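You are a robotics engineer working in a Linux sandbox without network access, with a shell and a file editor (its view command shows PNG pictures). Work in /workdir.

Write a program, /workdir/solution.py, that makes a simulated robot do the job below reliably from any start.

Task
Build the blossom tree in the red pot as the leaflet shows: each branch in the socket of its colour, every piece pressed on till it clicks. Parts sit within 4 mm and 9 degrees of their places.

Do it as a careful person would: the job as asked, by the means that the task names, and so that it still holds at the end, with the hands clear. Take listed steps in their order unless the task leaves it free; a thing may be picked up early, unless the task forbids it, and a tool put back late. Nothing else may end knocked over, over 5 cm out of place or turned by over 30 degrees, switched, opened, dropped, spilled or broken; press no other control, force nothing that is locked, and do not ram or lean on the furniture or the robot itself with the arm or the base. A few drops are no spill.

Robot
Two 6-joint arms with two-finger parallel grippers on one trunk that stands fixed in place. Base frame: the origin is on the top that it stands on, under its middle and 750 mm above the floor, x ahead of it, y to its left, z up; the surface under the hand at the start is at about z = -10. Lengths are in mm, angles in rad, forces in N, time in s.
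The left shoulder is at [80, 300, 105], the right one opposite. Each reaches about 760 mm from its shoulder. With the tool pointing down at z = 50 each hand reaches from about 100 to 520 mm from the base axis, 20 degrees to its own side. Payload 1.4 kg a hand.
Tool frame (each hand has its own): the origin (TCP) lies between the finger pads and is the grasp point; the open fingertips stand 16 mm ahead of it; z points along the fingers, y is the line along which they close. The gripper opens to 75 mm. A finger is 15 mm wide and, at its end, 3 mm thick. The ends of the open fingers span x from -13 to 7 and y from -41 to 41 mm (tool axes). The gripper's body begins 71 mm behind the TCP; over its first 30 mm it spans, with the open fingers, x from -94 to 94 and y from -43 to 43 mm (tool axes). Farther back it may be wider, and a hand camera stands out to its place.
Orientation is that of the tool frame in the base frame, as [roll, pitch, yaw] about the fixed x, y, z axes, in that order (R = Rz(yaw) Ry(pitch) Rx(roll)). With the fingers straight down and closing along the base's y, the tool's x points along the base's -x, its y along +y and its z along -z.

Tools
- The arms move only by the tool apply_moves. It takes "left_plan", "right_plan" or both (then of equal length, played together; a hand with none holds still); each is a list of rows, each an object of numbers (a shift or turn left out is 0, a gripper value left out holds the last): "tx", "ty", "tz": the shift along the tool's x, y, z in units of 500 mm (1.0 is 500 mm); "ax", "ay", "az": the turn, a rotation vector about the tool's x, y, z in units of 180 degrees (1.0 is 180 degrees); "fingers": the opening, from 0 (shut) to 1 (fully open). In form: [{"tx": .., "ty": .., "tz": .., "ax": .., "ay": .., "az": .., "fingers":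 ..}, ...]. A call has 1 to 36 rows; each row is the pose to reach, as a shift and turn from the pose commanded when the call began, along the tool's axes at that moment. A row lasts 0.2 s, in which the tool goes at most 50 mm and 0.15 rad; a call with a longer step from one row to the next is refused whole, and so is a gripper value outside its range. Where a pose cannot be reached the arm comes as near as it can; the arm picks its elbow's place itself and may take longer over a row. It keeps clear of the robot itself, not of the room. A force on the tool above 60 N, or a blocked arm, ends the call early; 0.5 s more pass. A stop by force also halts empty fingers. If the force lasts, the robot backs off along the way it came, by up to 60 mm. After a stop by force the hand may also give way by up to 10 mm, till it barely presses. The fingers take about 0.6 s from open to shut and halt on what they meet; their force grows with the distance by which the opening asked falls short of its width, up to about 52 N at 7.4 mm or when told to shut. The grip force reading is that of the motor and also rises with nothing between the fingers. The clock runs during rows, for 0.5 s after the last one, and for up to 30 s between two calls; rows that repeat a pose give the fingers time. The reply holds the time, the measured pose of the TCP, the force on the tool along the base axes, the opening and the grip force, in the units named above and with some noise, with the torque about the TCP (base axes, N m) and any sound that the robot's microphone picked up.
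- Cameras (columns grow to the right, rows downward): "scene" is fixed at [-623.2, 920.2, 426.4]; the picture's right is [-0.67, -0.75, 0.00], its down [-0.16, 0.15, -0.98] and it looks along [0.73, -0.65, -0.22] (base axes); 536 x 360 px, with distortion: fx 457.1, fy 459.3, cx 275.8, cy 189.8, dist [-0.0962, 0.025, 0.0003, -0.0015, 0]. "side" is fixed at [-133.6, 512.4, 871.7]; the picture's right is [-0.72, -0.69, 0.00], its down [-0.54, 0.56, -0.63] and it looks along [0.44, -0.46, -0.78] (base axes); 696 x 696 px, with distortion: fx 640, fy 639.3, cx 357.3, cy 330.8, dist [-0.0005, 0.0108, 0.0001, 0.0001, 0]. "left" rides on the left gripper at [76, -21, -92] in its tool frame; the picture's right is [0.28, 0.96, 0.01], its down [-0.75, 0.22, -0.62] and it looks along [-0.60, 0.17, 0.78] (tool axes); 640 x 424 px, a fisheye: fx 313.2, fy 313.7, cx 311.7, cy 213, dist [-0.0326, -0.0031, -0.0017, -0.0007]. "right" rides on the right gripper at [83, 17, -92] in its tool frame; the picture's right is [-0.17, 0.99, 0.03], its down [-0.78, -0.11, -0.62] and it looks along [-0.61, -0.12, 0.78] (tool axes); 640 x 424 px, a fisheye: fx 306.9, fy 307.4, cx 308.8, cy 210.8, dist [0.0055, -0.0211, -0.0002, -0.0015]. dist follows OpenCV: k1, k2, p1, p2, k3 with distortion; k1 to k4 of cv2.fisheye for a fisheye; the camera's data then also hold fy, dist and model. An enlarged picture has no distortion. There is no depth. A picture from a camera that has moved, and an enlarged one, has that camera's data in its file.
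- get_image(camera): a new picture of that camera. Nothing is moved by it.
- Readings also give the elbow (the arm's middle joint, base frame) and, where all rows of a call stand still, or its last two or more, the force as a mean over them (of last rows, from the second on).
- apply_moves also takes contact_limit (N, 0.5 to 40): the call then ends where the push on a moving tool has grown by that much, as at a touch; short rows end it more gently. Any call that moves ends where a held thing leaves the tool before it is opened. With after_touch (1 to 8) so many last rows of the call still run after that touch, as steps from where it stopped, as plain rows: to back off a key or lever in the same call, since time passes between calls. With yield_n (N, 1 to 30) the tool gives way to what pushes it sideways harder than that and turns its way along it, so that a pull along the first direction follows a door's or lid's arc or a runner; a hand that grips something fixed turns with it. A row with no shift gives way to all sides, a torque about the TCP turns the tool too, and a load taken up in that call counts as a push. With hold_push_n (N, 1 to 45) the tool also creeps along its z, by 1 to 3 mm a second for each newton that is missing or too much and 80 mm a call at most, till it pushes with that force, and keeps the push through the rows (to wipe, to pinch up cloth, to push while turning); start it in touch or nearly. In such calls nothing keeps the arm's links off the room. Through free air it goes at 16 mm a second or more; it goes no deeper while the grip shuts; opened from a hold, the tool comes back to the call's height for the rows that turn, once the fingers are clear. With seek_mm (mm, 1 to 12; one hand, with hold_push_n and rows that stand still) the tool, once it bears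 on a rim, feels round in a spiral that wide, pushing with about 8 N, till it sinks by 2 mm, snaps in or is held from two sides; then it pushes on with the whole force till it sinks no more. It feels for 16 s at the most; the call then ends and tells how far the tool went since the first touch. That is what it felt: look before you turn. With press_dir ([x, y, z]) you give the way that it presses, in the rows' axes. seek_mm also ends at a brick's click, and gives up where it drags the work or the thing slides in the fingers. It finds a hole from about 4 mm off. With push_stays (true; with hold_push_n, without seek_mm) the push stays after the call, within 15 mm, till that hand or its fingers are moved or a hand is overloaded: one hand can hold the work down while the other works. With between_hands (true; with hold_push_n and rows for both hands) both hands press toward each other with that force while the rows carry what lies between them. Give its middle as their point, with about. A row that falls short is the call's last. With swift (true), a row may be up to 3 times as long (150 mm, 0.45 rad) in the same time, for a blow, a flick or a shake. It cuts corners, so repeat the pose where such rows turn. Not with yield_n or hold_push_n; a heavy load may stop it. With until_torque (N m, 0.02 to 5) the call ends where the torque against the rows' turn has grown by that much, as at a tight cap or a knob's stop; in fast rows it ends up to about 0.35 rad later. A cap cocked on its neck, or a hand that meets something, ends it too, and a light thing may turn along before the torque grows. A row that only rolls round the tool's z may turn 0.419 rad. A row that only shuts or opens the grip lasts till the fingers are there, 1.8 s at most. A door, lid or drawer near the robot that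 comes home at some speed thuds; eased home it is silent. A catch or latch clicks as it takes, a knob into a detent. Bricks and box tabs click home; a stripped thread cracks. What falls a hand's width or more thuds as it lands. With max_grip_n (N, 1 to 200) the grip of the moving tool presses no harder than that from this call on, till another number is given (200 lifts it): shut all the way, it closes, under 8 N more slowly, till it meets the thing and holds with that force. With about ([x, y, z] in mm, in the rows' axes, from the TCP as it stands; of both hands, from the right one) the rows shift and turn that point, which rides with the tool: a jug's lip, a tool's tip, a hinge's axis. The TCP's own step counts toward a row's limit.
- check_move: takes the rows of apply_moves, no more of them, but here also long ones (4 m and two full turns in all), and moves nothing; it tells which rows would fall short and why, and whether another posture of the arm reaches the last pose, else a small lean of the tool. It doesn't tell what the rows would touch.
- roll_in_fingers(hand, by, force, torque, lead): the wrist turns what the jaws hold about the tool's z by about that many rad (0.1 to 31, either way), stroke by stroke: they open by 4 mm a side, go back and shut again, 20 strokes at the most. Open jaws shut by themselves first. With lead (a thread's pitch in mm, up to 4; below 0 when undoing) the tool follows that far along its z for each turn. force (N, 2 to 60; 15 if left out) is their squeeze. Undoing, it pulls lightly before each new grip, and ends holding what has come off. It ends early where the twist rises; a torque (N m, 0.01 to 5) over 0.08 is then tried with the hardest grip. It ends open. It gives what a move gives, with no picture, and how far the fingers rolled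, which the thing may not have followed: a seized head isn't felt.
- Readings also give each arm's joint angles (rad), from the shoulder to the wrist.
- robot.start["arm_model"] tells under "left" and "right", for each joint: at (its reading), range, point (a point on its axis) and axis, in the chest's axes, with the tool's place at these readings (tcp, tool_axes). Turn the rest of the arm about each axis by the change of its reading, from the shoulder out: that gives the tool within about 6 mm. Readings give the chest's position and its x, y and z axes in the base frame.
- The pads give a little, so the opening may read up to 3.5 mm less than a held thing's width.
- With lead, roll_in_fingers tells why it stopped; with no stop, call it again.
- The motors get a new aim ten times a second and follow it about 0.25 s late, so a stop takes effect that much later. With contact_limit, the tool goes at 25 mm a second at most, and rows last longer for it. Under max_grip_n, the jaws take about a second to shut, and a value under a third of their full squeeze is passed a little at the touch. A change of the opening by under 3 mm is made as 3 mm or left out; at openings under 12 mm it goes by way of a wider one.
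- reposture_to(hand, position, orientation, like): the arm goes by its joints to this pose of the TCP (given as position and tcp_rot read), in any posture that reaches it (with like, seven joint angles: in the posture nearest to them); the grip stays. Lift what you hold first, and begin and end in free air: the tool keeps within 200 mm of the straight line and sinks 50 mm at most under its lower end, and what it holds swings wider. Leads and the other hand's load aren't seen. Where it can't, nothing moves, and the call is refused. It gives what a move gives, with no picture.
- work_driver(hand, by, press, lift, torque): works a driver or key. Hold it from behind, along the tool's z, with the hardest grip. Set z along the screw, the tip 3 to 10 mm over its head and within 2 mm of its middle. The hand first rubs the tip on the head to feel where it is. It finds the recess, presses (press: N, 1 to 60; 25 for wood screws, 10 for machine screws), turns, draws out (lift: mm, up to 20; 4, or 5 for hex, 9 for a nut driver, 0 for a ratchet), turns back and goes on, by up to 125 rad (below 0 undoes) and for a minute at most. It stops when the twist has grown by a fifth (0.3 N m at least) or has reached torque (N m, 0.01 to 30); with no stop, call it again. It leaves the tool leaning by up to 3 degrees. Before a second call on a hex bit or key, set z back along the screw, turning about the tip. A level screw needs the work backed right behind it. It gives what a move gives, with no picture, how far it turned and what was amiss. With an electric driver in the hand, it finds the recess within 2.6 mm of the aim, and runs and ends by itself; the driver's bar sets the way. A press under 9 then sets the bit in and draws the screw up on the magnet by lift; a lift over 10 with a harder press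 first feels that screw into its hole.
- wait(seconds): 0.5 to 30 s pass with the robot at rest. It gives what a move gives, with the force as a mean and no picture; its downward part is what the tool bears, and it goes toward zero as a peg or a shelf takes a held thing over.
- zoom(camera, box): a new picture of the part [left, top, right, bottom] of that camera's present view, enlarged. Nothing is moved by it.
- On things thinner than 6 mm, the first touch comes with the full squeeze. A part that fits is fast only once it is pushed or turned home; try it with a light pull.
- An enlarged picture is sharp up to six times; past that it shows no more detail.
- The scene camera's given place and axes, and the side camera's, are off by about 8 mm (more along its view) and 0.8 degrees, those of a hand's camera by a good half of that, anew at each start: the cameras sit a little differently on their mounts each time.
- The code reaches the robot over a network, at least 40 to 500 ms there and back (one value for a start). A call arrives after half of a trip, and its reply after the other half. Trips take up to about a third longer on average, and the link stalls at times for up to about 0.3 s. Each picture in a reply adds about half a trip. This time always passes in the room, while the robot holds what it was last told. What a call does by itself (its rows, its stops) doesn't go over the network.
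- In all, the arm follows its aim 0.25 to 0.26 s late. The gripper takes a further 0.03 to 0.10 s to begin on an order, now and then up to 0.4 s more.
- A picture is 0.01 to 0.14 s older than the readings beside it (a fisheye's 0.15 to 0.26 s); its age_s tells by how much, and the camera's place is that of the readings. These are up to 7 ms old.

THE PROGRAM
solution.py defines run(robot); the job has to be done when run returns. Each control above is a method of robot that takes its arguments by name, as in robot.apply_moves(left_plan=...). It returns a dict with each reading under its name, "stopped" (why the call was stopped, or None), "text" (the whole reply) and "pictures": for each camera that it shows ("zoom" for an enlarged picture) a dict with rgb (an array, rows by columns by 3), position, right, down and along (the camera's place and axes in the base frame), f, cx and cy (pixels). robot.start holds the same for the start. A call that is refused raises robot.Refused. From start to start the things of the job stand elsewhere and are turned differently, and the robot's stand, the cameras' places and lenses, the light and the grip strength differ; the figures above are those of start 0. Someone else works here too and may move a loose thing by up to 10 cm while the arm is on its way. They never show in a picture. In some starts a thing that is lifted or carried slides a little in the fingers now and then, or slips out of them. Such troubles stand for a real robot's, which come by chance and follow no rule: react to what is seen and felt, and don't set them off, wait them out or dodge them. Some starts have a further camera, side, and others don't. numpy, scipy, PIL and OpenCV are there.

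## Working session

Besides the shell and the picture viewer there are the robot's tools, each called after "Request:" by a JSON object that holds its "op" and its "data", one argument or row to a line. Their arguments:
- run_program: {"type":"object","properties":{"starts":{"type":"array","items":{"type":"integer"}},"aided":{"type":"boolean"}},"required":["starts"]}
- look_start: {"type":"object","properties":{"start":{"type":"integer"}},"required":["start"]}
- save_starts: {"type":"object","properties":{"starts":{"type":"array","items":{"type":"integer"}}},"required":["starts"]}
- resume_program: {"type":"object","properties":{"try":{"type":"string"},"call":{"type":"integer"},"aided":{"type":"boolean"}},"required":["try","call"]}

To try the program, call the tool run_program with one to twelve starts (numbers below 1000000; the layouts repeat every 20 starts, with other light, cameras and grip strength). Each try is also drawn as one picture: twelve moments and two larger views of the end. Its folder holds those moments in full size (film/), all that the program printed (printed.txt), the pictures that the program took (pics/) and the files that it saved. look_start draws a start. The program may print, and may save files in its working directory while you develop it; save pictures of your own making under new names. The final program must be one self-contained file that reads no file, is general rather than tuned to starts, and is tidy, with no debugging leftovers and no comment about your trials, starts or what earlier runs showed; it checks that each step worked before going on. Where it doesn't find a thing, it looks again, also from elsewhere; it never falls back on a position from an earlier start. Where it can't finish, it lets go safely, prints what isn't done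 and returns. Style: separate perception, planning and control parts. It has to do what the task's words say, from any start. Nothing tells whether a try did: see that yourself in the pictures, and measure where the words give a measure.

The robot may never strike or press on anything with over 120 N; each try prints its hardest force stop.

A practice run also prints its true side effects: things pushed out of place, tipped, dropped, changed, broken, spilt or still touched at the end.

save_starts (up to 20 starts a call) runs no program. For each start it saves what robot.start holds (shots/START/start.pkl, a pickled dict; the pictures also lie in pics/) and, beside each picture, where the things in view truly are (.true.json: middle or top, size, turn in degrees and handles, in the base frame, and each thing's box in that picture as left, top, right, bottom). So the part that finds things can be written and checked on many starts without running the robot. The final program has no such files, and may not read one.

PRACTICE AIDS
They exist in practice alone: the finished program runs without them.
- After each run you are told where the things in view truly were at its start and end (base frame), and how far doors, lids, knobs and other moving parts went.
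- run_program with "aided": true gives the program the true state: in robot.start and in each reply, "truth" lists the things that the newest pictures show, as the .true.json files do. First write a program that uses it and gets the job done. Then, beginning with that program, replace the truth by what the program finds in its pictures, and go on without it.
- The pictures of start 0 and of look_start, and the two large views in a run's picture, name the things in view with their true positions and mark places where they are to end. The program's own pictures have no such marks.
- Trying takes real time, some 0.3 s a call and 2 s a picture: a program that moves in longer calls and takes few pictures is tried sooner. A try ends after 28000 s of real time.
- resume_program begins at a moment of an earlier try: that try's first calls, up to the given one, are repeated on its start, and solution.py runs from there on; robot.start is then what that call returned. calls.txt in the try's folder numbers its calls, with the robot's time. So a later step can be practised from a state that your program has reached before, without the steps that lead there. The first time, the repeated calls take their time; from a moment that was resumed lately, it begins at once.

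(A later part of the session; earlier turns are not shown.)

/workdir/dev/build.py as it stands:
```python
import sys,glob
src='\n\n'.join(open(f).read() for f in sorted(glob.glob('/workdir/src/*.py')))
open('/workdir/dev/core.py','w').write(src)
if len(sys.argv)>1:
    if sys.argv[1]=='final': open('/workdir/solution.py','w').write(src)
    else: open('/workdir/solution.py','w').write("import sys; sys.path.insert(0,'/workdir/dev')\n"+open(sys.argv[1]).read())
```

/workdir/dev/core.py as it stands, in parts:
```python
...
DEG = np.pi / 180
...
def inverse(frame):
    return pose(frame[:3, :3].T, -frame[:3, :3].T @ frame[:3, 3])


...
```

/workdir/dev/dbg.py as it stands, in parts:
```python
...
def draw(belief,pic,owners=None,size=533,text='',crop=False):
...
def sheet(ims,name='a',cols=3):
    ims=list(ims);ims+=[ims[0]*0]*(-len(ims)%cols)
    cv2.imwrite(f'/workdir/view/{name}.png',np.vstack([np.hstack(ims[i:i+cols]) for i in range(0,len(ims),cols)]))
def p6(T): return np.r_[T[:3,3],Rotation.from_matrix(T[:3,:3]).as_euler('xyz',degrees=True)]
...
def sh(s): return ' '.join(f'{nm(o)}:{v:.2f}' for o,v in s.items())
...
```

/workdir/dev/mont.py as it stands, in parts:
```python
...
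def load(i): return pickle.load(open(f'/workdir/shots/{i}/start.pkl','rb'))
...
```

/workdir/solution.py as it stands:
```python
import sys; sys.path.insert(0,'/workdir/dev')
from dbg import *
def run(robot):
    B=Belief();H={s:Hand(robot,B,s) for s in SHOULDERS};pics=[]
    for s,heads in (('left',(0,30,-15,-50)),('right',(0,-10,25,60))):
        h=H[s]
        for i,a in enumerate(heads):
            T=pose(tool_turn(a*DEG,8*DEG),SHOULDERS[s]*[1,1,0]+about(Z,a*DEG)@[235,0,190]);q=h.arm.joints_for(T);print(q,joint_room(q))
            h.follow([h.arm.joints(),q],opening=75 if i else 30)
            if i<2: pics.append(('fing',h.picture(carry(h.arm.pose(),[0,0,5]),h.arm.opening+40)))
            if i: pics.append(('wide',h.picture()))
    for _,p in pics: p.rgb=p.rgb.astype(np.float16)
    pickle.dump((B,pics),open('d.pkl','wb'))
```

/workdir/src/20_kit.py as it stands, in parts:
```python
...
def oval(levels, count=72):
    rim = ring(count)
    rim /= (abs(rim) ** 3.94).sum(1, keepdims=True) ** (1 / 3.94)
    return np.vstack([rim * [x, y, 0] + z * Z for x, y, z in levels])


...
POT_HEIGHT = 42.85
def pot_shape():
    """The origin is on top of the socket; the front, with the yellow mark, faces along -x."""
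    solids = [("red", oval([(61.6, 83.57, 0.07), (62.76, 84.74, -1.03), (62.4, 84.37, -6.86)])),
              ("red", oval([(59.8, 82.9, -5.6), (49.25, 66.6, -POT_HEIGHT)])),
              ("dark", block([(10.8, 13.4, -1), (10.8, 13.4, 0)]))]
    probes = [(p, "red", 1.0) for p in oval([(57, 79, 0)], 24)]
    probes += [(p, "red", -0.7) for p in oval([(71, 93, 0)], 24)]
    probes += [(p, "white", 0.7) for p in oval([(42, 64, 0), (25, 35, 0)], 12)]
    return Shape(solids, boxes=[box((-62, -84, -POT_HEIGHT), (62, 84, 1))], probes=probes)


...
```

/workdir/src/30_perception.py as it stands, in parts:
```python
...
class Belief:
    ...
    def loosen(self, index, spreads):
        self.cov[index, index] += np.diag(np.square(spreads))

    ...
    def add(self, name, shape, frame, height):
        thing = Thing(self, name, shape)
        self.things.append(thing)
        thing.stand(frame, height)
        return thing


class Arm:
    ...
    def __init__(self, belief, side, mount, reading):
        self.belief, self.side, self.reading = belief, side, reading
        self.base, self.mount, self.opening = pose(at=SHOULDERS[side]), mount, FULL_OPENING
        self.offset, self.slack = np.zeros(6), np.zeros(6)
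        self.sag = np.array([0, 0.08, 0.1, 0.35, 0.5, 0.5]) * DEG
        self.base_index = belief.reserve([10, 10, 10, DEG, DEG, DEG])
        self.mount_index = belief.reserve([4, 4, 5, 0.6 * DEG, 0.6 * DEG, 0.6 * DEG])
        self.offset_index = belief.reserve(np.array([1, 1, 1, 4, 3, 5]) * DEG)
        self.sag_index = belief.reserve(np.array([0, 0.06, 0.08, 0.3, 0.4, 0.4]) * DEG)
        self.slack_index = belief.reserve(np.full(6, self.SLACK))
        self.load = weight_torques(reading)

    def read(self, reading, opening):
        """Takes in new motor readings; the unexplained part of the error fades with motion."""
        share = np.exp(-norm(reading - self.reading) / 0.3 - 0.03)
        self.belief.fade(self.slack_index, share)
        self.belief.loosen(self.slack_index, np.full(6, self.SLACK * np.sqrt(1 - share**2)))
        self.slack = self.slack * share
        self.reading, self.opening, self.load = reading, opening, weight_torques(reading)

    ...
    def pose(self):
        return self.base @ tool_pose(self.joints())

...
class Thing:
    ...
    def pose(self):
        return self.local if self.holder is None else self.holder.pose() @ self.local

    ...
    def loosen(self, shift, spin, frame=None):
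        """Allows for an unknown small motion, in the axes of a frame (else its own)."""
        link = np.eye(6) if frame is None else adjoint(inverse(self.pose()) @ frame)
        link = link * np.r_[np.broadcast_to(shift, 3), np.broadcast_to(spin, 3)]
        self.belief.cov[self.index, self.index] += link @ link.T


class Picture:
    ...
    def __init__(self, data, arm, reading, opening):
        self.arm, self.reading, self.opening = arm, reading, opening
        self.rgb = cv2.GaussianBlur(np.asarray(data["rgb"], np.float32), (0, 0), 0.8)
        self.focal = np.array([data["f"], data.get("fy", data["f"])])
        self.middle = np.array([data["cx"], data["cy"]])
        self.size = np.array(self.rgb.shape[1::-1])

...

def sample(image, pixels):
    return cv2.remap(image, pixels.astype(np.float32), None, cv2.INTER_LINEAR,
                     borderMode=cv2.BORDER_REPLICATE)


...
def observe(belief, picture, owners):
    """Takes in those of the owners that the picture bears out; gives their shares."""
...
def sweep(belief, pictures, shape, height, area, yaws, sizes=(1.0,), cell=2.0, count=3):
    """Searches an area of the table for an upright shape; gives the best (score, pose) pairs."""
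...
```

Request:
{"op": "run_program", "data": {
  "starts": [0,10,12,14,15,18],
  "aided": true
}}

```text
start 0: the program ran to its end; ended at 29 s after 20 calls; force stops 0; side effects: none; picture: runs/011_start0/film.png
truly, at the start (base frame, mm): tree trunk middle [414.0, 143.0, 73.0], turned -88.0 degrees; red banded branch middle [276.0, 419.0, 30.0], turned -60.0 degrees; blue banded branch middle [373.0, 289.0, 30.0], turned 67.0 degrees; white banded branch middle [369.0, 429.0, 30.0], turned -136.0 degrees; green banded branch middle [280.0, 294.0, 30.0], turned 140.0 degrees; yellow blossom middle [305.0, -120.0, 11.0], turned -82.0 degrees; yellow blossom middle [405.0, -253.0, 11.0], turned -94.0 degrees; yellow blossom middle [298.0, -240.0, 11.0], turned -99.0 degrees; yellow blossom middle [371.0, -357.0, 11.0], turned -71.0 degrees; green leaf sprig middle [280.0, -304.0, 11.0], turned -97.0 degrees; yellow blossom middle [414.0, -118.0, 11.0], turned -102.0 degrees; yellow blossom middle [305.0, -185.0, 11.0], turned -88.0 degrees; green leaf sprig middle [330.0, -307.0, 11.0], turned -79.0 degrees; yellow blossom middle [342.0, -247.0, 11.0], turned -94.0 degrees; yellow blossom middle [426.0, -294.0, 11.0], turned -78.0 degrees; green leaf sprig middle [352.0, -183.0, 11.0], turned -91.0 degrees
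truly, at the end (base frame, mm): tree trunk middle [414.0, 143.0, 73.0], turned -88.0 degrees; red banded branch middle [276.0, 419.0, 30.0], turned -60.0 degrees; blue banded branch middle [373.0, 289.0, 30.0], turned 67.0 degrees; white banded branch middle [369.0, 429.0, 30.0], turned -136.0 degrees; green banded branch middle [280.0, 294.0, 30.0], turned 140.0 degrees; yellow blossom middle [305.0, -120.0, 11.0], turned -82.0 degrees; yellow blossom middle [405.0, -253.0, 11.0], turned -94.0 degrees; yellow blossom middle [298.0, -240.0, 11.0], turned -99.0 degrees; yellow blossom middle [371.0, -357.0, 11.0], turned -71.0 degrees; green leaf sprig middle [280.0, -304.0, 11.0], turned -97.0 degrees; yellow blossom middle [414.0, -118.0, 11.0], turned -102.0 degrees; yellow blossom middle [305.0, -185.0, 11.0], turned -88.0 degrees; green leaf sprig middle [330.0, -307.0, 11.0], turned -79.0 degrees; yellow blossom middle [342.0, -247.0, 11.0], turned -94.0 degrees; yellow blossom middle [426.0, -294.0, 11.0], turned -78.0 degrees; green leaf sprig middle [352.0, -183.0, 11.0], turned -91.0 degrees
[ 0.   -0.07  0.05  1.45  0.   -0.  ] 0.08078863595837982
[ 0.52 -0.07  0.05  1.45 -0.    0.  ] 0.08078863595837982
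[-0.26 -0.07  0.05  1.45  0.    0.  ] 0.08078863595837982
[-0.87 -0.07  0.05  1.45 -0.    0.  ] 0.08078863595837982
[ 0.   -0.07  0.05  1.45  0.   -0.  ] 0.08078863595837982
[-0.17 -0.07  0.05  1.45  0.   -0.  ] 0.08078863595837982
[ 0.44 -0.07  0.05  1.45  0.    0.  ] 0.08078863595837982
[ 1.05 -0.07  0.05  1.45 -0.   -0.  ] 0.08078863595837982

start 10: the program ran to its end; ended at 27 s after 20 calls; force stops 0; side effects: none; picture: runs/011_start10/film.png
truly, at the start (base frame, mm): tree trunk middle [413.0, 132.0, 84.0], turned -91.0 degrees; red banded branch middle [288.0, 414.0, 39.0], turned -63.0 degrees; blue banded branch middle [381.0, 279.0, 39.0], turned 64.0 degrees; white banded branch middle [384.0, 419.0, 39.0], turned -139.0 degrees; green banded branch middle [285.0, 289.0, 39.0], turned 137.0 degrees; yellow blossom middle [280.0, -143.0, 19.0], turned -82.0 degrees; yellow blossom middle [256.0, -305.0, 19.0], turned -96.0 degrees; yellow blossom middle [344.0, -195.0, 19.0], turned -90.0 degrees; yellow blossom middle [335.0, -378.0, 19.0], turned -92.0 degrees; green leaf sprig middle [388.0, -243.0, 19.0], turned -77.0 degrees; yellow blossom middle [283.0, -190.0, 19.0], turned -92.0 degrees; yellow blossom middle [253.0, -367.0, 19.0], turned -76.0 degrees; green leaf sprig middle [318.0, -251.0, 19.0], turned -79.0 degrees; yellow blossom middle [401.0, -135.0, 19.0], turned -82.0 degrees; yellow blossom middle [272.0, -258.0, 19.0], turned -92.0 degrees; green leaf sprig middle [395.0, -302.0, 19.0], turned -94.0 degrees
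truly, at the end (base frame, mm): tree trunk middle [413.0, 132.0, 84.0], turned -91.0 degrees; red banded branch middle [288.0, 414.0, 39.0], turned -63.0 degrees; blue banded branch middle [381.0, 279.0, 39.0], turned 64.0 degrees; white banded branch middle [384.0, 419.0, 39.0], turned -139.0 degrees; green banded branch middle [285.0, 289.0, 39.0], turned 137.0 degrees; yellow blossom middle [280.0, -143.0, 19.0], turned -82.0 degrees; yellow blossom middle [256.0, -305.0, 19.0], turned -96.0 degrees; yellow blossom middle [344.0, -195.0, 19.0], turned -90.0 degrees; yellow blossom middle [335.0, -378.0, 19.0], turned -92.0 degrees; green leaf sprig middle [388.0, -243.0, 19.0], turned -77.0 degrees; yellow blossom middle [283.0, -190.0, 19.0], turned -92.0 degrees; yellow blossom middle [253.0, -367.0, 19.0], turned -76.0 degrees; green leaf sprig middle [318.0, -251.0, 19.0], turned -79.0 degrees; yellow blossom middle [401.0, -135.0, 19.0], turned -82.0 degrees; yellow blossom middle [272.0, -258.0, 19.0], turned -92.0 degrees; green leaf sprig middle [395.0, -302.0, 19.0], turned -94.0 degrees
[ 0.   -0.07  0.05  1.45  0.   -0.  ] 0.08078863595837982
[ 0.52 -0.07  0.05  1.45 -0.    0.  ] 0.08078863595837982
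[-0.26 -0.07  0.05  1.45  0.    0.  ] 0.08078863595837982
[-0.87 -0.07  0.05  1.45 -0.    0.  ] 0.08078863595837982
[ 0.   -0.07  0.05  1.45  0.   -0.  ] 0.08078863595837982
[-0.17 -0.07  0.05  1.45  0.   -0.  ] 0.08078863595837982
[ 0.44 -0.07  0.05  1.45  0.    0.  ] 0.08078863595837982
[ 1.05 -0.07  0.05  1.45 -0.   -0.  ] 0.08078863595837982

start 12: the program ran to its end; ended at 27 s after 20 calls; force stops 0; side effects: none; picture: runs/011_start12/film.png
truly, at the start (base frame, mm): tree trunk middle [385.0, 192.0, 74.0], turned -81.0 degrees; red banded branch middle [211.0, 447.0, 31.0], turned -53.0 degrees; blue banded branch middle [324.0, 332.0, 31.0], turned 74.0 degrees; white banded branch middle [302.0, 469.0, 31.0], turned -129.0 degrees; green banded branch middle [231.0, 324.0, 30.0], turned 147.0 degrees; yellow blossom middle [433.0, -140.0, 11.0], turned -94.0 degrees; yellow blossom middle [389.0, -192.0, 11.0], turned -84.0 degrees; yellow blossom middle [321.0, -203.0, 11.0], turned -76.0 degrees; yellow blossom middle [419.0, -75.0, 11.0], turned -93.0 degrees; green leaf sprig middle [382.0, -236.0, 11.0], turned -86.0 degrees; yellow blossom middle [310.0, -155.0, 11.0], turned -81.0 degrees; yellow blossom middle [325.0, -317.0, 11.0], turned -84.0 degrees; green leaf sprig middle [319.0, -266.0, 11.0], turned -68.0 degrees; yellow blossom middle [375.0, -143.0, 11.0], turned -82.0 degrees; yellow blossom middle [433.0, -260.0, 11.0], turned -88.0 degrees; green leaf sprig middle [401.0, -301.0, 11.0], turned -76.0 degrees
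truly, at the end (base frame, mm): tree trunk middle [385.0, 192.0, 74.0], turned -81.0 degrees; red banded branch middle [211.0, 447.0, 31.0], turned -53.0 degrees; blue banded branch middle [324.0, 332.0, 31.0], turned 74.0 degrees; white banded branch middle [302.0, 469.0, 31.0], turned -129.0 degrees; green banded branch middle [231.0, 324.0, 30.0], turned 147.0 degrees; yellow blossom middle [433.0, -140.0, 11.0], turned -94.0 degrees; yellow blossom middle [389.0, -192.0, 11.0], turned -84.0 degrees; yellow blossom middle [321.0, -203.0, 11.0], turned -76.0 degrees; yellow blossom middle [419.0, -75.0, 11.0], turned -93.0 degrees; green leaf sprig middle [382.0, -236.0, 11.0], turned -86.0 degrees; yellow blossom middle [310.0, -155.0, 11.0], turned -81.0 degrees; yellow blossom middle [325.0, -317.0, 11.0], turned -84.0 degrees; green leaf sprig middle [319.0, -266.0, 11.0], turned -68.0 degrees; yellow blossom middle [375.0, -143.0, 11.0], turned -82.0 degrees; yellow blossom middle [433.0, -260.0, 11.0], turned -88.0 degrees; green leaf sprig middle [401.0, -301.0, 11.0], turned -76.0 degrees
[ 0.   -0.07  0.05  1.45  0.   -0.  ] 0.08078863595837982
[ 0.52 -0.07  0.05  1.45 -0.    0.  ] 0.08078863595837982
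[-0.26 -0.07  0.05  1.45  0.    0.  ] 0.08078863595837982
[-0.87 -0.07  0.05  1.45 -0.    0.  ] 0.08078863595837982
[ 0.   -0.07  0.05  1.45  0.   -0.  ] 0.08078863595837982
[-0.17 -0.07  0.05  1.45  0.   -0.  ] 0.08078863595837982
[ 0.44 -0.07  0.05  1.45  0.    0.  ] 0.08078863595837982
[ 1.05 -0.07  0.05  1.45 -0.   -0.  ] 0.08078863595837982

start 14: the program ran to its end; ended at 30 s after 20 calls; force stops 0; side effects: none; picture: runs/011_start14/film.png
truly, at the start (base frame, mm): tree trunk middle [397.0, 119.0, 78.0], turned -93.0 degrees; red banded branch middle [282.0, 406.0, 35.0], turned -65.0 degrees; blue banded branch middle [368.0, 269.0, 35.0], turned 62.0 degrees; white banded branch middle [376.0, 408.0, 35.0], turned -141.0 degrees; green banded branch middle [275.0, 281.0, 35.0], turned 135.0 degrees; yellow blossom middle [311.0, -262.0, 16.0], turned -77.0 degrees; yellow blossom middle [228.0, -323.0, 16.0], turned -79.0 degrees; yellow blossom middle [305.0, -215.0, 16.0], turned -95.0 degrees; yellow blossom middle [295.0, -387.0, 16.0], turned -103.0 degrees; green leaf sprig middle [256.0, -214.0, 16.0], turned -90.0 degrees; yellow blossom middle [366.0, -268.0, 16.0], turned -96.0 degrees; yellow blossom middle [245.0, -380.0, 16.0], turned -101.0 degrees; green leaf sprig middle [364.0, -196.0, 16.0], turned -90.0 degrees; yellow blossom middle [355.0, -149.0, 16.0], turned -79.0 degrees; yellow blossom middle [251.0, -273.0, 16.0], turned -98.0 degrees; green leaf sprig middle [339.0, -339.0, 16.0], turned -88.0 degrees
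truly, at the end (base frame, mm): tree trunk middle [397.0, 119.0, 78.0], turned -93.0 degrees; red banded branch middle [282.0, 406.0, 35.0], turned -65.0 degrees; blue banded branch middle [368.0, 269.0, 35.0], turned 62.0 degrees; white banded branch middle [376.0, 408.0, 35.0], turned -141.0 degrees; green banded branch middle [275.0, 281.0, 35.0], turned 135.0 degrees; yellow blossom middle [311.0, -262.0, 16.0], turned -77.0 degrees; yellow blossom middle [228.0, -323.0, 16.0], turned -79.0 degrees; yellow blossom middle [305.0, -215.0, 16.0], turned -95.0 degrees; yellow blossom middle [295.0, -387.0, 16.0], turned -103.0 degrees; green leaf sprig middle [256.0, -214.0, 16.0], turned -90.0 degrees; yellow blossom middle [366.0, -268.0, 16.0], turned -96.0 degrees; yellow blossom middle [245.0, -380.0, 16.0], turned -101.0 degrees; green leaf sprig middle [364.0, -196.0, 16.0], turned -90.0 degrees; yellow blossom middle [355.0, -149.0, 16.0], turned -79.0 degrees; yellow blossom middle [251.0, -273.0, 16.0], turned -98.0 degrees; green leaf sprig middle [339.0, -339.0, 16.0], turned -88.0 degrees
[ 0.   -0.07  0.05  1.45  0.   -0.  ] 0.08078863595837982
[ 0.52 -0.07  0.05  1.45 -0.    0.  ] 0.08078863595837982
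[-0.26 -0.07  0.05  1.45  0.    0.  ] 0.08078863595837982
[-0.87 -0.07  0.05  1.45 -0.    0.  ] 0.08078863595837982
[ 0.   -0.07  0.05  1.45  0.   -0.  ] 0.08078863595837982
[-0.17 -0.07  0.05  1.45  0.   -0.  ] 0.08078863595837982
[ 0.44 -0.07  0.05  1.45  0.    0.  ] 0.08078863595837982
[ 1.05 -0.07  0.05  1.45 -0.   -0.  ] 0.08078863595837982

start 15: the program ran to its end; ended at 30 s after 20 calls; force stops 0; side effects: none; picture: runs/011_start15/film.png
truly, at the start (base frame, mm): tree trunk middle [379.0, 181.0, 81.0], turned -82.0 degrees; red banded branch middle [211.0, 441.0, 39.0], turned -54.0 degrees; blue banded branch middle [320.0, 323.0, 39.0], turned 73.0 degrees; white banded branch middle [300.0, 461.0, 39.0], turned -130.0 degrees; green banded branch middle [229.0, 317.0, 38.0], turned 146.0 degrees; yellow blossom middle [419.0, -145.0, 20.0], turned -84.0 degrees; yellow blossom middle [410.0, -100.0, 20.0], turned -90.0 degrees; yellow blossom middle [420.0, -195.0, 20.0], turned -79.0 degrees; yellow blossom middle [367.0, -152.0, 20.0], turned -78.0 degrees; green leaf sprig middle [316.0, -318.0, 20.0], turned -97.0 degrees; yellow blossom middle [299.0, -156.0, 20.0], turned -84.0 degrees; yellow blossom middle [348.0, -205.0, 20.0], turned -66.0 degrees; green leaf sprig middle [374.0, -306.0, 20.0], turned -66.0 degrees; yellow blossom middle [301.0, -230.0, 20.0], turned -86.0 degrees; yellow blossom middle [431.0, -258.0, 20.0], turned -86.0 degrees; green leaf sprig middle [324.0, -272.0, 20.0], turned -78.0 degrees
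truly, at the end (base frame, mm): tree trunk middle [379.0, 181.0, 81.0], turned -82.0 degrees; red banded branch middle [211.0, 441.0, 39.0], turned -54.0 degrees; blue banded branch middle [320.0, 323.0, 39.0], turned 73.0 degrees; white banded branch middle [300.0, 461.0, 39.0], turned -130.0 degrees; green banded branch middle [229.0, 317.0, 38.0], turned 146.0 degrees; yellow blossom middle [419.0, -145.0, 20.0], turned -84.0 degrees; yellow blossom middle [410.0, -100.0, 20.0], turned -90.0 degrees; yellow blossom middle [420.0, -195.0, 20.0], turned -79.0 degrees; yellow blossom middle [367.0, -152.0, 20.0], turned -78.0 degrees; green leaf sprig middle [316.0, -318.0, 20.0], turned -97.0 degrees; yellow blossom middle [299.0, -156.0, 20.0], turned -84.0 degrees; yellow blossom middle [348.0, -205.0, 20.0], turned -66.0 degrees; green leaf sprig middle [374.0, -306.0, 20.0], turned -66.0 degrees; yellow blossom middle [301.0, -230.0, 20.0], turned -86.0 degrees; yellow blossom middle [431.0, -258.0, 20.0], turned -86.0 degrees; green leaf sprig middle [324.0, -272.0, 20.0], turned -78.0 degrees
[ 0.   -0.07  0.05  1.45  0.   -0.  ] 0.08078863595837982
[ 0.52 -0.07  0.05  1.45 -0.    0.  ] 0.08078863595837982
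[-0.26 -0.07  0.05  1.45  0.    0.  ] 0.08078863595837982
[-0.87 -0.07  0.05  1.45 -0.    0.  ] 0.08078863595837982
[ 0.   -0.07  0.05  1.45  0.   -0.  ] 0.08078863595837982
[-0.17 -0.07  0.05  1.45  0.   -0.  ] 0.08078863595837982
[ 0.44 -0.07  0.05  1.45  0.    0.  ] 0.08078863595837982
[ 1.05 -0.07  0.05  1.45 -0.   -0.  ] 0.08078863595837982

start 18: the program ran to its end; ended at 31 s after 20 calls; force stops 0; side effects: none; picture: runs/011_start18/film.png
truly, at the start (base frame, mm): tree trunk middle [376.0, 220.0, 75.0], turned -77.0 degrees; red banded branch middle [189.0, 467.0, 34.0], turned -49.0 degrees; blue banded branch middle [305.0, 357.0, 34.0], turned 78.0 degrees; white banded branch middle [274.0, 493.0, 33.0], turned -125.0 degrees; green banded branch middle [216.0, 345.0, 33.0], turned 151.0 degrees; yellow blossom middle [315.0, -70.0, 15.0], turned -72.0 degrees; yellow blossom middle [382.0, -161.0, 15.0], turned -75.0 degrees; yellow blossom middle [382.0, -114.0, 15.0], turned -90.0 degrees; yellow blossom middle [405.0, -267.0, 15.0], turned -67.0 degrees; green leaf sprig middle [362.0, -276.0, 15.0], turned -68.0 degrees; yellow blossom middle [335.0, -112.0, 15.0], turned -93.0 degrees; yellow blossom middle [428.0, -150.0, 15.0], turned -66.0 degrees; green leaf sprig middle [335.0, -240.0, 15.0], turned -64.0 degrees; yellow blossom middle [345.0, -188.0, 15.0], turned -81.0 degrees; yellow blossom middle [453.0, -235.0, 15.0], turned -81.0 degrees; green leaf sprig middle [430.0, -48.0, 15.0], turned -65.0 degrees
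truly, at the end (base frame, mm): tree trunk middle [376.0, 220.0, 75.0], turned -77.0 degrees; red banded branch middle [189.0, 467.0, 34.0], turned -49.0 degrees; blue banded branch middle [305.0, 357.0, 34.0], turned 78.0 degrees; white banded branch middle [274.0, 493.0, 33.0], turned -125.0 degrees; green banded branch middle [216.0, 345.0, 33.0], turned 151.0 degrees; yellow blossom middle [315.0, -70.0, 15.0], turned -72.0 degrees; yellow blossom middle [382.0, -161.0, 15.0], turned -75.0 degrees; yellow blossom middle [382.0, -114.0, 15.0], turned -90.0 degrees; yellow blossom middle [405.0, -267.0, 15.0], turned -67.0 degrees; green leaf sprig middle [362.0, -276.0, 15.0], turned -68.0 degrees; yellow blossom middle [335.0, -112.0, 15.0], turned -93.0 degrees; yellow blossom middle [428.0, -150.0, 15.0], turned -66.0 degrees; green leaf sprig middle [335.0, -240.0, 15.0], turned -64.0 degrees; yellow blossom middle [345.0, -188.0, 15.0], turned -81.0 degrees; yellow blossom middle [453.0, -235.0, 15.0], turned -81.0 degrees; green leaf sprig middle [430.0, -48.0, 15.0], turned -65.0 degrees
[ 0.   -0.07  0.05  1.45  0.   -0.  ] 0.08078863595837982
[ 0.52 -0.07  0.05  1.45 -0.    0.  ] 0.08078863595837982
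[-0.26 -0.07  0.05  1.45  0.    0.  ] 0.08078863595837982
[-0.87 -0.07  0.05  1.45 -0.    0.  ] 0.08078863595837982
[ 0.   -0.07  0.05  1.45  0.   -0.  ] 0.08078863595837982
[-0.17 -0.07  0.05  1.45  0.   -0.  ] 0.08078863595837982
[ 0.44 -0.07  0.05  1.45  0.    0.  ] 0.08078863595837982
[ 1.05 -0.07  0.05  1.45 -0.   -0.  ] 0.08078863595837982
```

```bash
cd /workdir/dev; cat > u2.py <<'E'
from dbg import *
import glob
ims=[]
for f in sorted(glob.glob('../runs/011*/d.pkl')):
    B,pics=pickle.load(open(f,'rb'))
    for k,p in pics: p.rgb=p.rgb.astype(np.float32)
    ims+=[cv2.resize(p.rgb[::-1,::-1,::-1],(400,250),interpolation=cv2.INTER_AREA).astype(np.uint8) for k,p in [pics[i] for i in (2,4,9,7)]]
print([(p.size,p.focal,p.middle) for k,p in pics[:3]])
sheet(ims,'a',4)
E
python3 u2.py
```

```text
[(array([640, 640]), array([1121.2, 1121.2]), array([254.4, 372.9])), (array([640, 640]), array([617.9, 617.9]), array([275.6, 355.9])), (array([640, 640]), array([230.6, 230.6]), array([319.8, 400.2]))]
```

View /workdir/view/a.png

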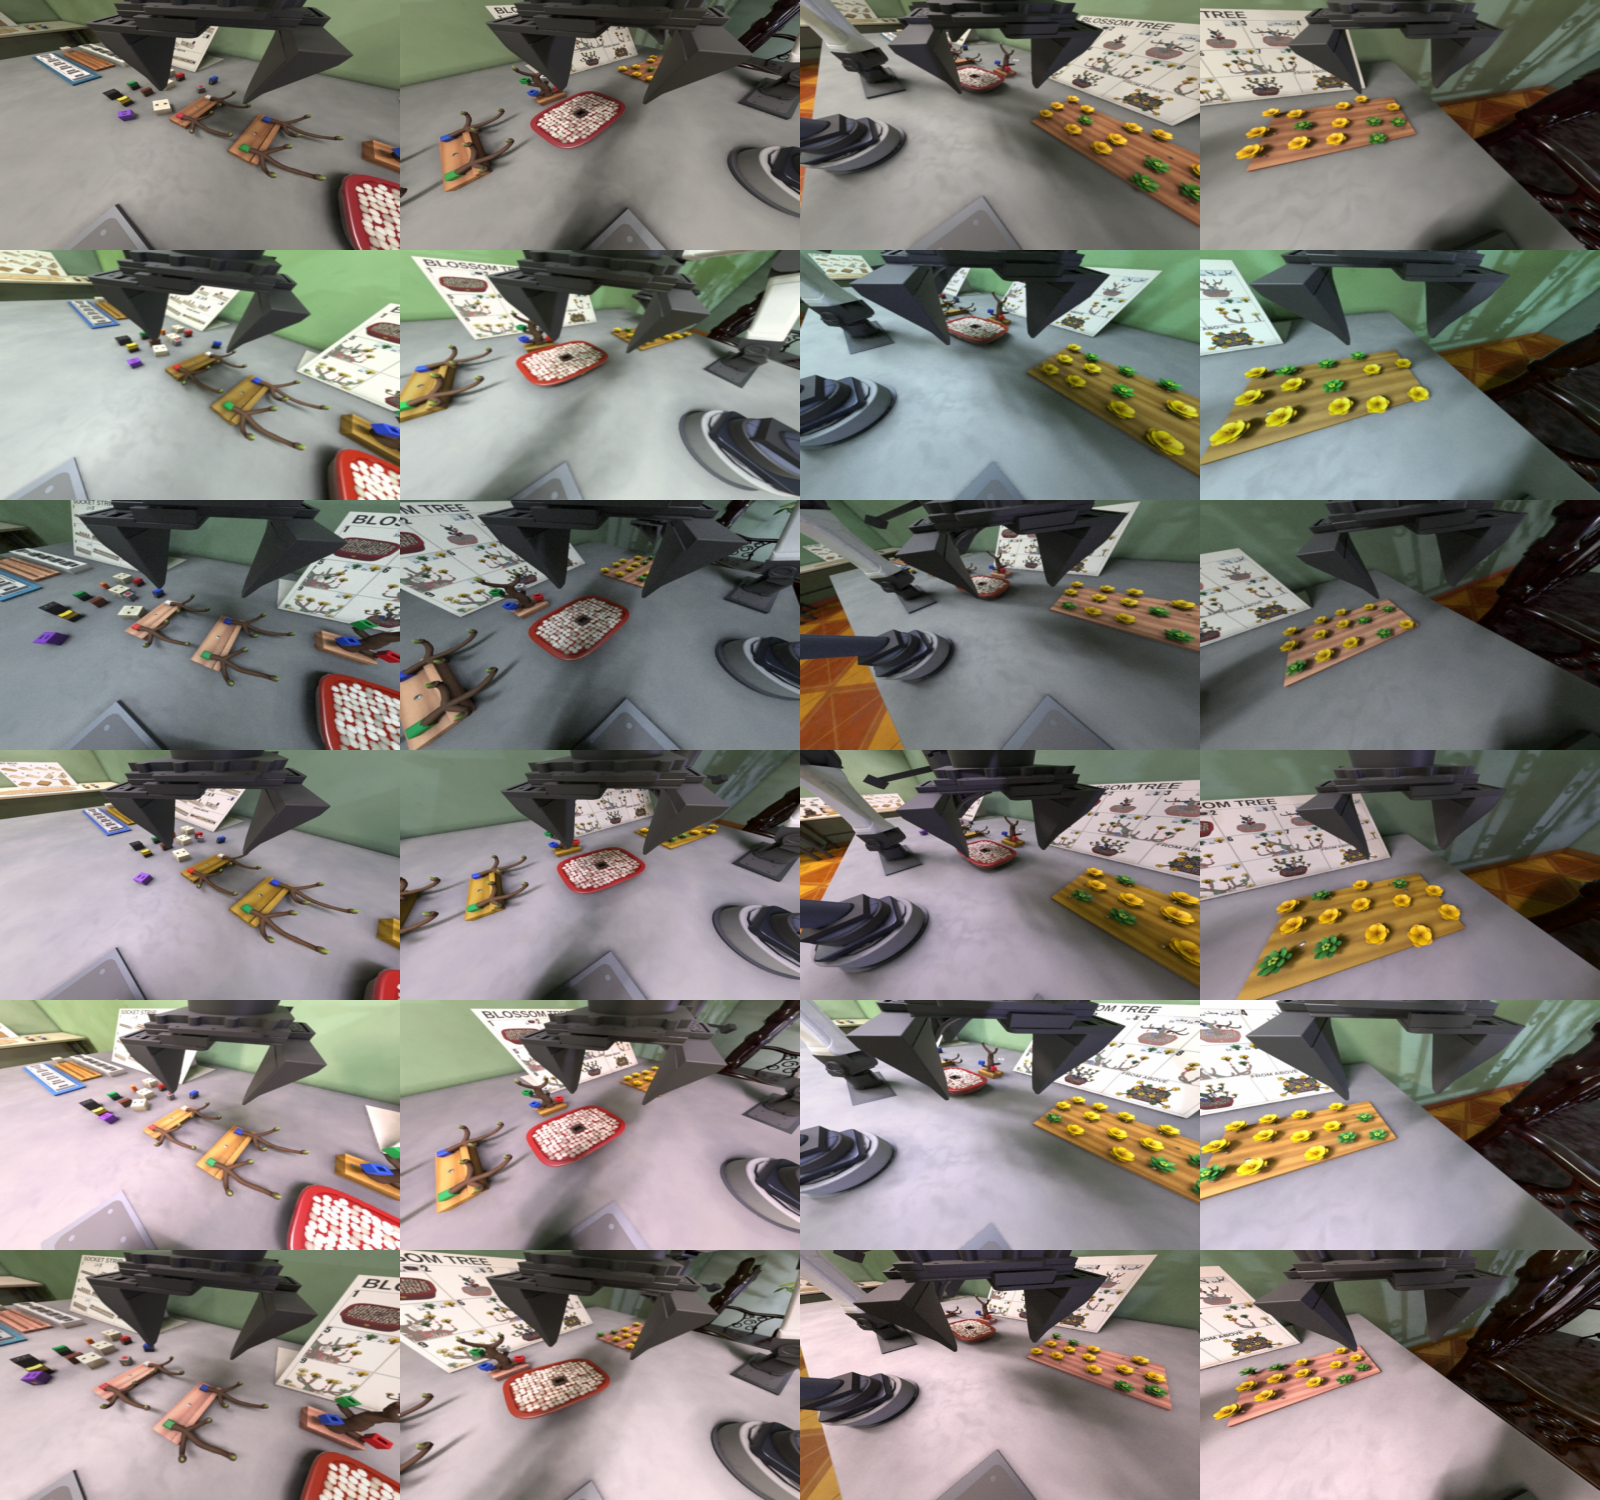

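```bash
cd /workdir/src; python3 - <<'E'
import re
def sub(f,a,b):
    s=open(f).read();assert a in s,(f,a);open(f,'w').write(s.replace(a,b,1))
sub('20_kit.py','''              ("red", oval([(59.8''','''              ("plain", oval([(59.8''')
sub('20_kit.py','''[(p, "white", 0.7) for p in oval([(42, 64, 0), (25, 35, 0)], 12)]''','''[(p, "red", -0.4) for p in oval([(38, 58, 0), (20, 30, 0)], 12)]''')
sub('30_perception.py','''def sample(image, pixels):''','''def grey_gains(rgb):
    """Channel gains that make the bare table, which fills most of this picture, a middle grey."""
    pixels = np.asarray(rgb, float)[::8, ::8].reshape(-1, 3) + 1
    pixels = pixels[pixels.max(1) < 250]
    tint = np.median(pixels / pixels.mean(1, keepdims=True), 0)
    return np.sqrt(130 / np.median(pixels)) / tint


def sample(image, pixels):''')
sub('30_perception.py','np.asarray(data["rgb"], np.float32), (0, 0), 0.8)','(data["rgb"] * arm.gains).astype(np.float32), (0, 0), 0.8)')
sub('30_perception.py','self.offset, self.slack = np.zeros(6), np.zeros(6)','self.offset, self.slack, self.gains = np.zeros(6), np.zeros(6), np.ones(3)')
E
cd ../dev; cat > ed.py <<'E'
def sub(f,a,b):
    import glob
    f=glob.glob(f'/workdir/src/{f}*')[0] if f[0].isdigit() else f
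    s=open(f).read();assert s.count(a)==1,(f,a,s.count(a));open(f,'w').write(s.replace(a,b,1))
def swap(f,start,end,new):
    import glob
    f=glob.glob(f'/workdir/src/{f}*')[0] if f[0].isdigit() else f
    s=open(f).read();assert s.count(start)==1,(start,s.count(start));i=s.index(start);j=s.index(end,i+len(start)) if end else len(s);open(f,'w').write(s[:i]+new+s[j:])
E
python3 build.py; cat > u2.py <<'E'
from dbg import *
import glob
ims=[]
for f in sorted(glob.glob('../runs/011*/d.pkl')):
    B,pics=pickle.load(open(f,'rb'));P=[p for k,p in pics]
    for i in (0,5):
        g=grey_gains(P[i+4].rgb[:250]);print(g)
        for p in P[i:i+5]: p.rgb=(p.rgb*g).astype(np.float32)
        a=P[i].arm;m=a.mount
        for p in P[i:i+2]: print(sh(observe(B,p,[a])),p6(inverse(m)@a.mount))
    ims.append(draw(B,P[6],size=400))
    f=sweep(B,P[3:5],pot_shape(),POT_HEIGHT,((120,420),(-100,300)),np.arange(-45,46,6)*DEG,(.88,.94,1,1.06,1.12),3.);print([(s.round(2),p6(T)[[0,1,5]]) for s,T in f[:2]])
    pot=B.add('pot',pot_shape(),f[0][1],POT_HEIGHT);pot.loosen([20,20,0],[0,0,.1])
    for k in (4,9): print(sh(observe(B,P[k],[pot])),p6(pot.pose()),B.scale.round(3))
    ims.append(draw(B,P[4],[pot],size=400,crop=True))
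sheet(ims,'a',4)
E
python3 u2.py
```

```text
[0.91 0.93 0.97]
 [0. 0. 0. 0. 0. 0.]
 [0. 0. 0. 0. 0. 0.]
[0.99 1.   1.04]
 [0. 0. 0. 0. 0. 0.]
 [0. 0. 0. 0. 0. 0.]
[(np.float64(0.23), array([294., 116.,  15.])), (np.float64(0.21), array([267., 116.,  21.]))]
pot:0.54 [279.41  95.24  34.65   0.05  -0.05  18.37] 0.966
pot:0.88 [274.76 101.38  34.17   0.08  -0.04  15.64] 0.938
[0.86 0.83 0.84]
 [0. 0. 0. 0. 0. 0.]
left:0.76 [-0.05  1.71 -0.58  0.53 -0.1  -0.07]
[1.07 0.95 0.92]
 [0. 0. 0. 0. 0. 0.]
right:0.88 [-2.03 -2.12 -0.9   1.23  0.01 -0.39]
[(np.float64(0.23), array([276., 116.,   3.])), (np.float64(0.1), array([297., 128.,  33.]))]
pot:0.97 [293.4  106.54  39.53   0.03   0.03   4.75] 1.006
pot:0.93 [297.34 104.52  38.57   0.04   0.04   8.29] 1.011
[1.12 1.05 1.01]
left:0.60 [13.01 -1.66  1.17 -0.55 -0.19 -0.32]
left:0.53 [12.94 -1.65  1.09 -0.56 -0.16 -0.32]
[1.12 1.08 1.05]
right:0.81 [ 5.37  3.35  1.5   0.55 -1.21  0.11]
 [ 5.37  3.35  1.5   0.55 -1.21  0.11]
[(np.float64(0.2), array([264., 143.,  15.])), (np.float64(0.08), array([285., 152., -39.]))]
pot:0.95 [253.08 152.62  36.77  -0.03  -0.01  13.67] 0.994
pot:0.84 [253.05 148.06  35.85  -0.03  -0.02  11.81] 0.998
[0.85 0.9  0.85]
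left:0.47 [-2.05  7.61 -0.11 -0.3  -0.18 -0.25]
left:0.44 [-2.09  7.68 -0.32 -0.29 -0.16 -0.29]
[1.01 1.08 1.  ]
right:0.84 [ 6.69 -1.61  3.73  0.95 -0.84 -1.17]
right:0.68 [ 6.74 -1.11  3.55  1.15 -0.86 -1.1 ]
[(np.float64(0.26), array([255., 104.,  -9.])), (np.float64(0.2), array([264.,  83.,  -3.]))]
pot:0.96 [254.18  92.01  38.95   0.02  -0.01  -7.47] 1.008
pot:0.94 [260.73  97.15  39.08  -0.02   0.01  -3.93] 0.992
[0.81 0.89 0.85]
left:0.59 [ 4.06 -7.39 -8.62  0.84 -1.07  1.35]
 [ 4.06 -7.39 -8.62  0.84 -1.07  1.35]
[0.87 0.91 0.85]
right:0.44 [-0.95 -7.82 -2.03  0.5   0.13 -1.66]
 [-0.95 -7.82 -2.03  0.5   0.13 -1.66]
[(np.float64(0.47), array([231., 158.,   3.])), (np.float64(0.16), array([216., 176.,  15.]))]
pot:0.97 [239.48 165.92  35.7   -0.02   0.03   4.13] 0.975
pot:0.68 [244.05 166.45  35.3   -0.03   0.04   5.65] 0.964
[0.79 0.86 0.85]
left:0.73 [-0.99 -0.06  3.8   1.46  0.4   0.54]
left:0.74 [-0.98  1.76  3.25  2.2   0.38  0.33]
[0.85 0.95 0.93]
right:0.80 [0.16 7.07 6.81 1.86 0.29 0.06]
right:0.92 [0.23 7.55 6.57 2.1  0.25 0.06]
[(np.float64(0.26), array([249., 146.,  -3.])), (np.float64(0.09), array([351., 110.,   3.]))]
pot:0.76 [269.46 144.85  35.89  -0.01   0.05  -4.25] 0.97
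pot:0.92 [270.46 149.92  36.16  -0.03   0.07  -3.57] 0.953
```

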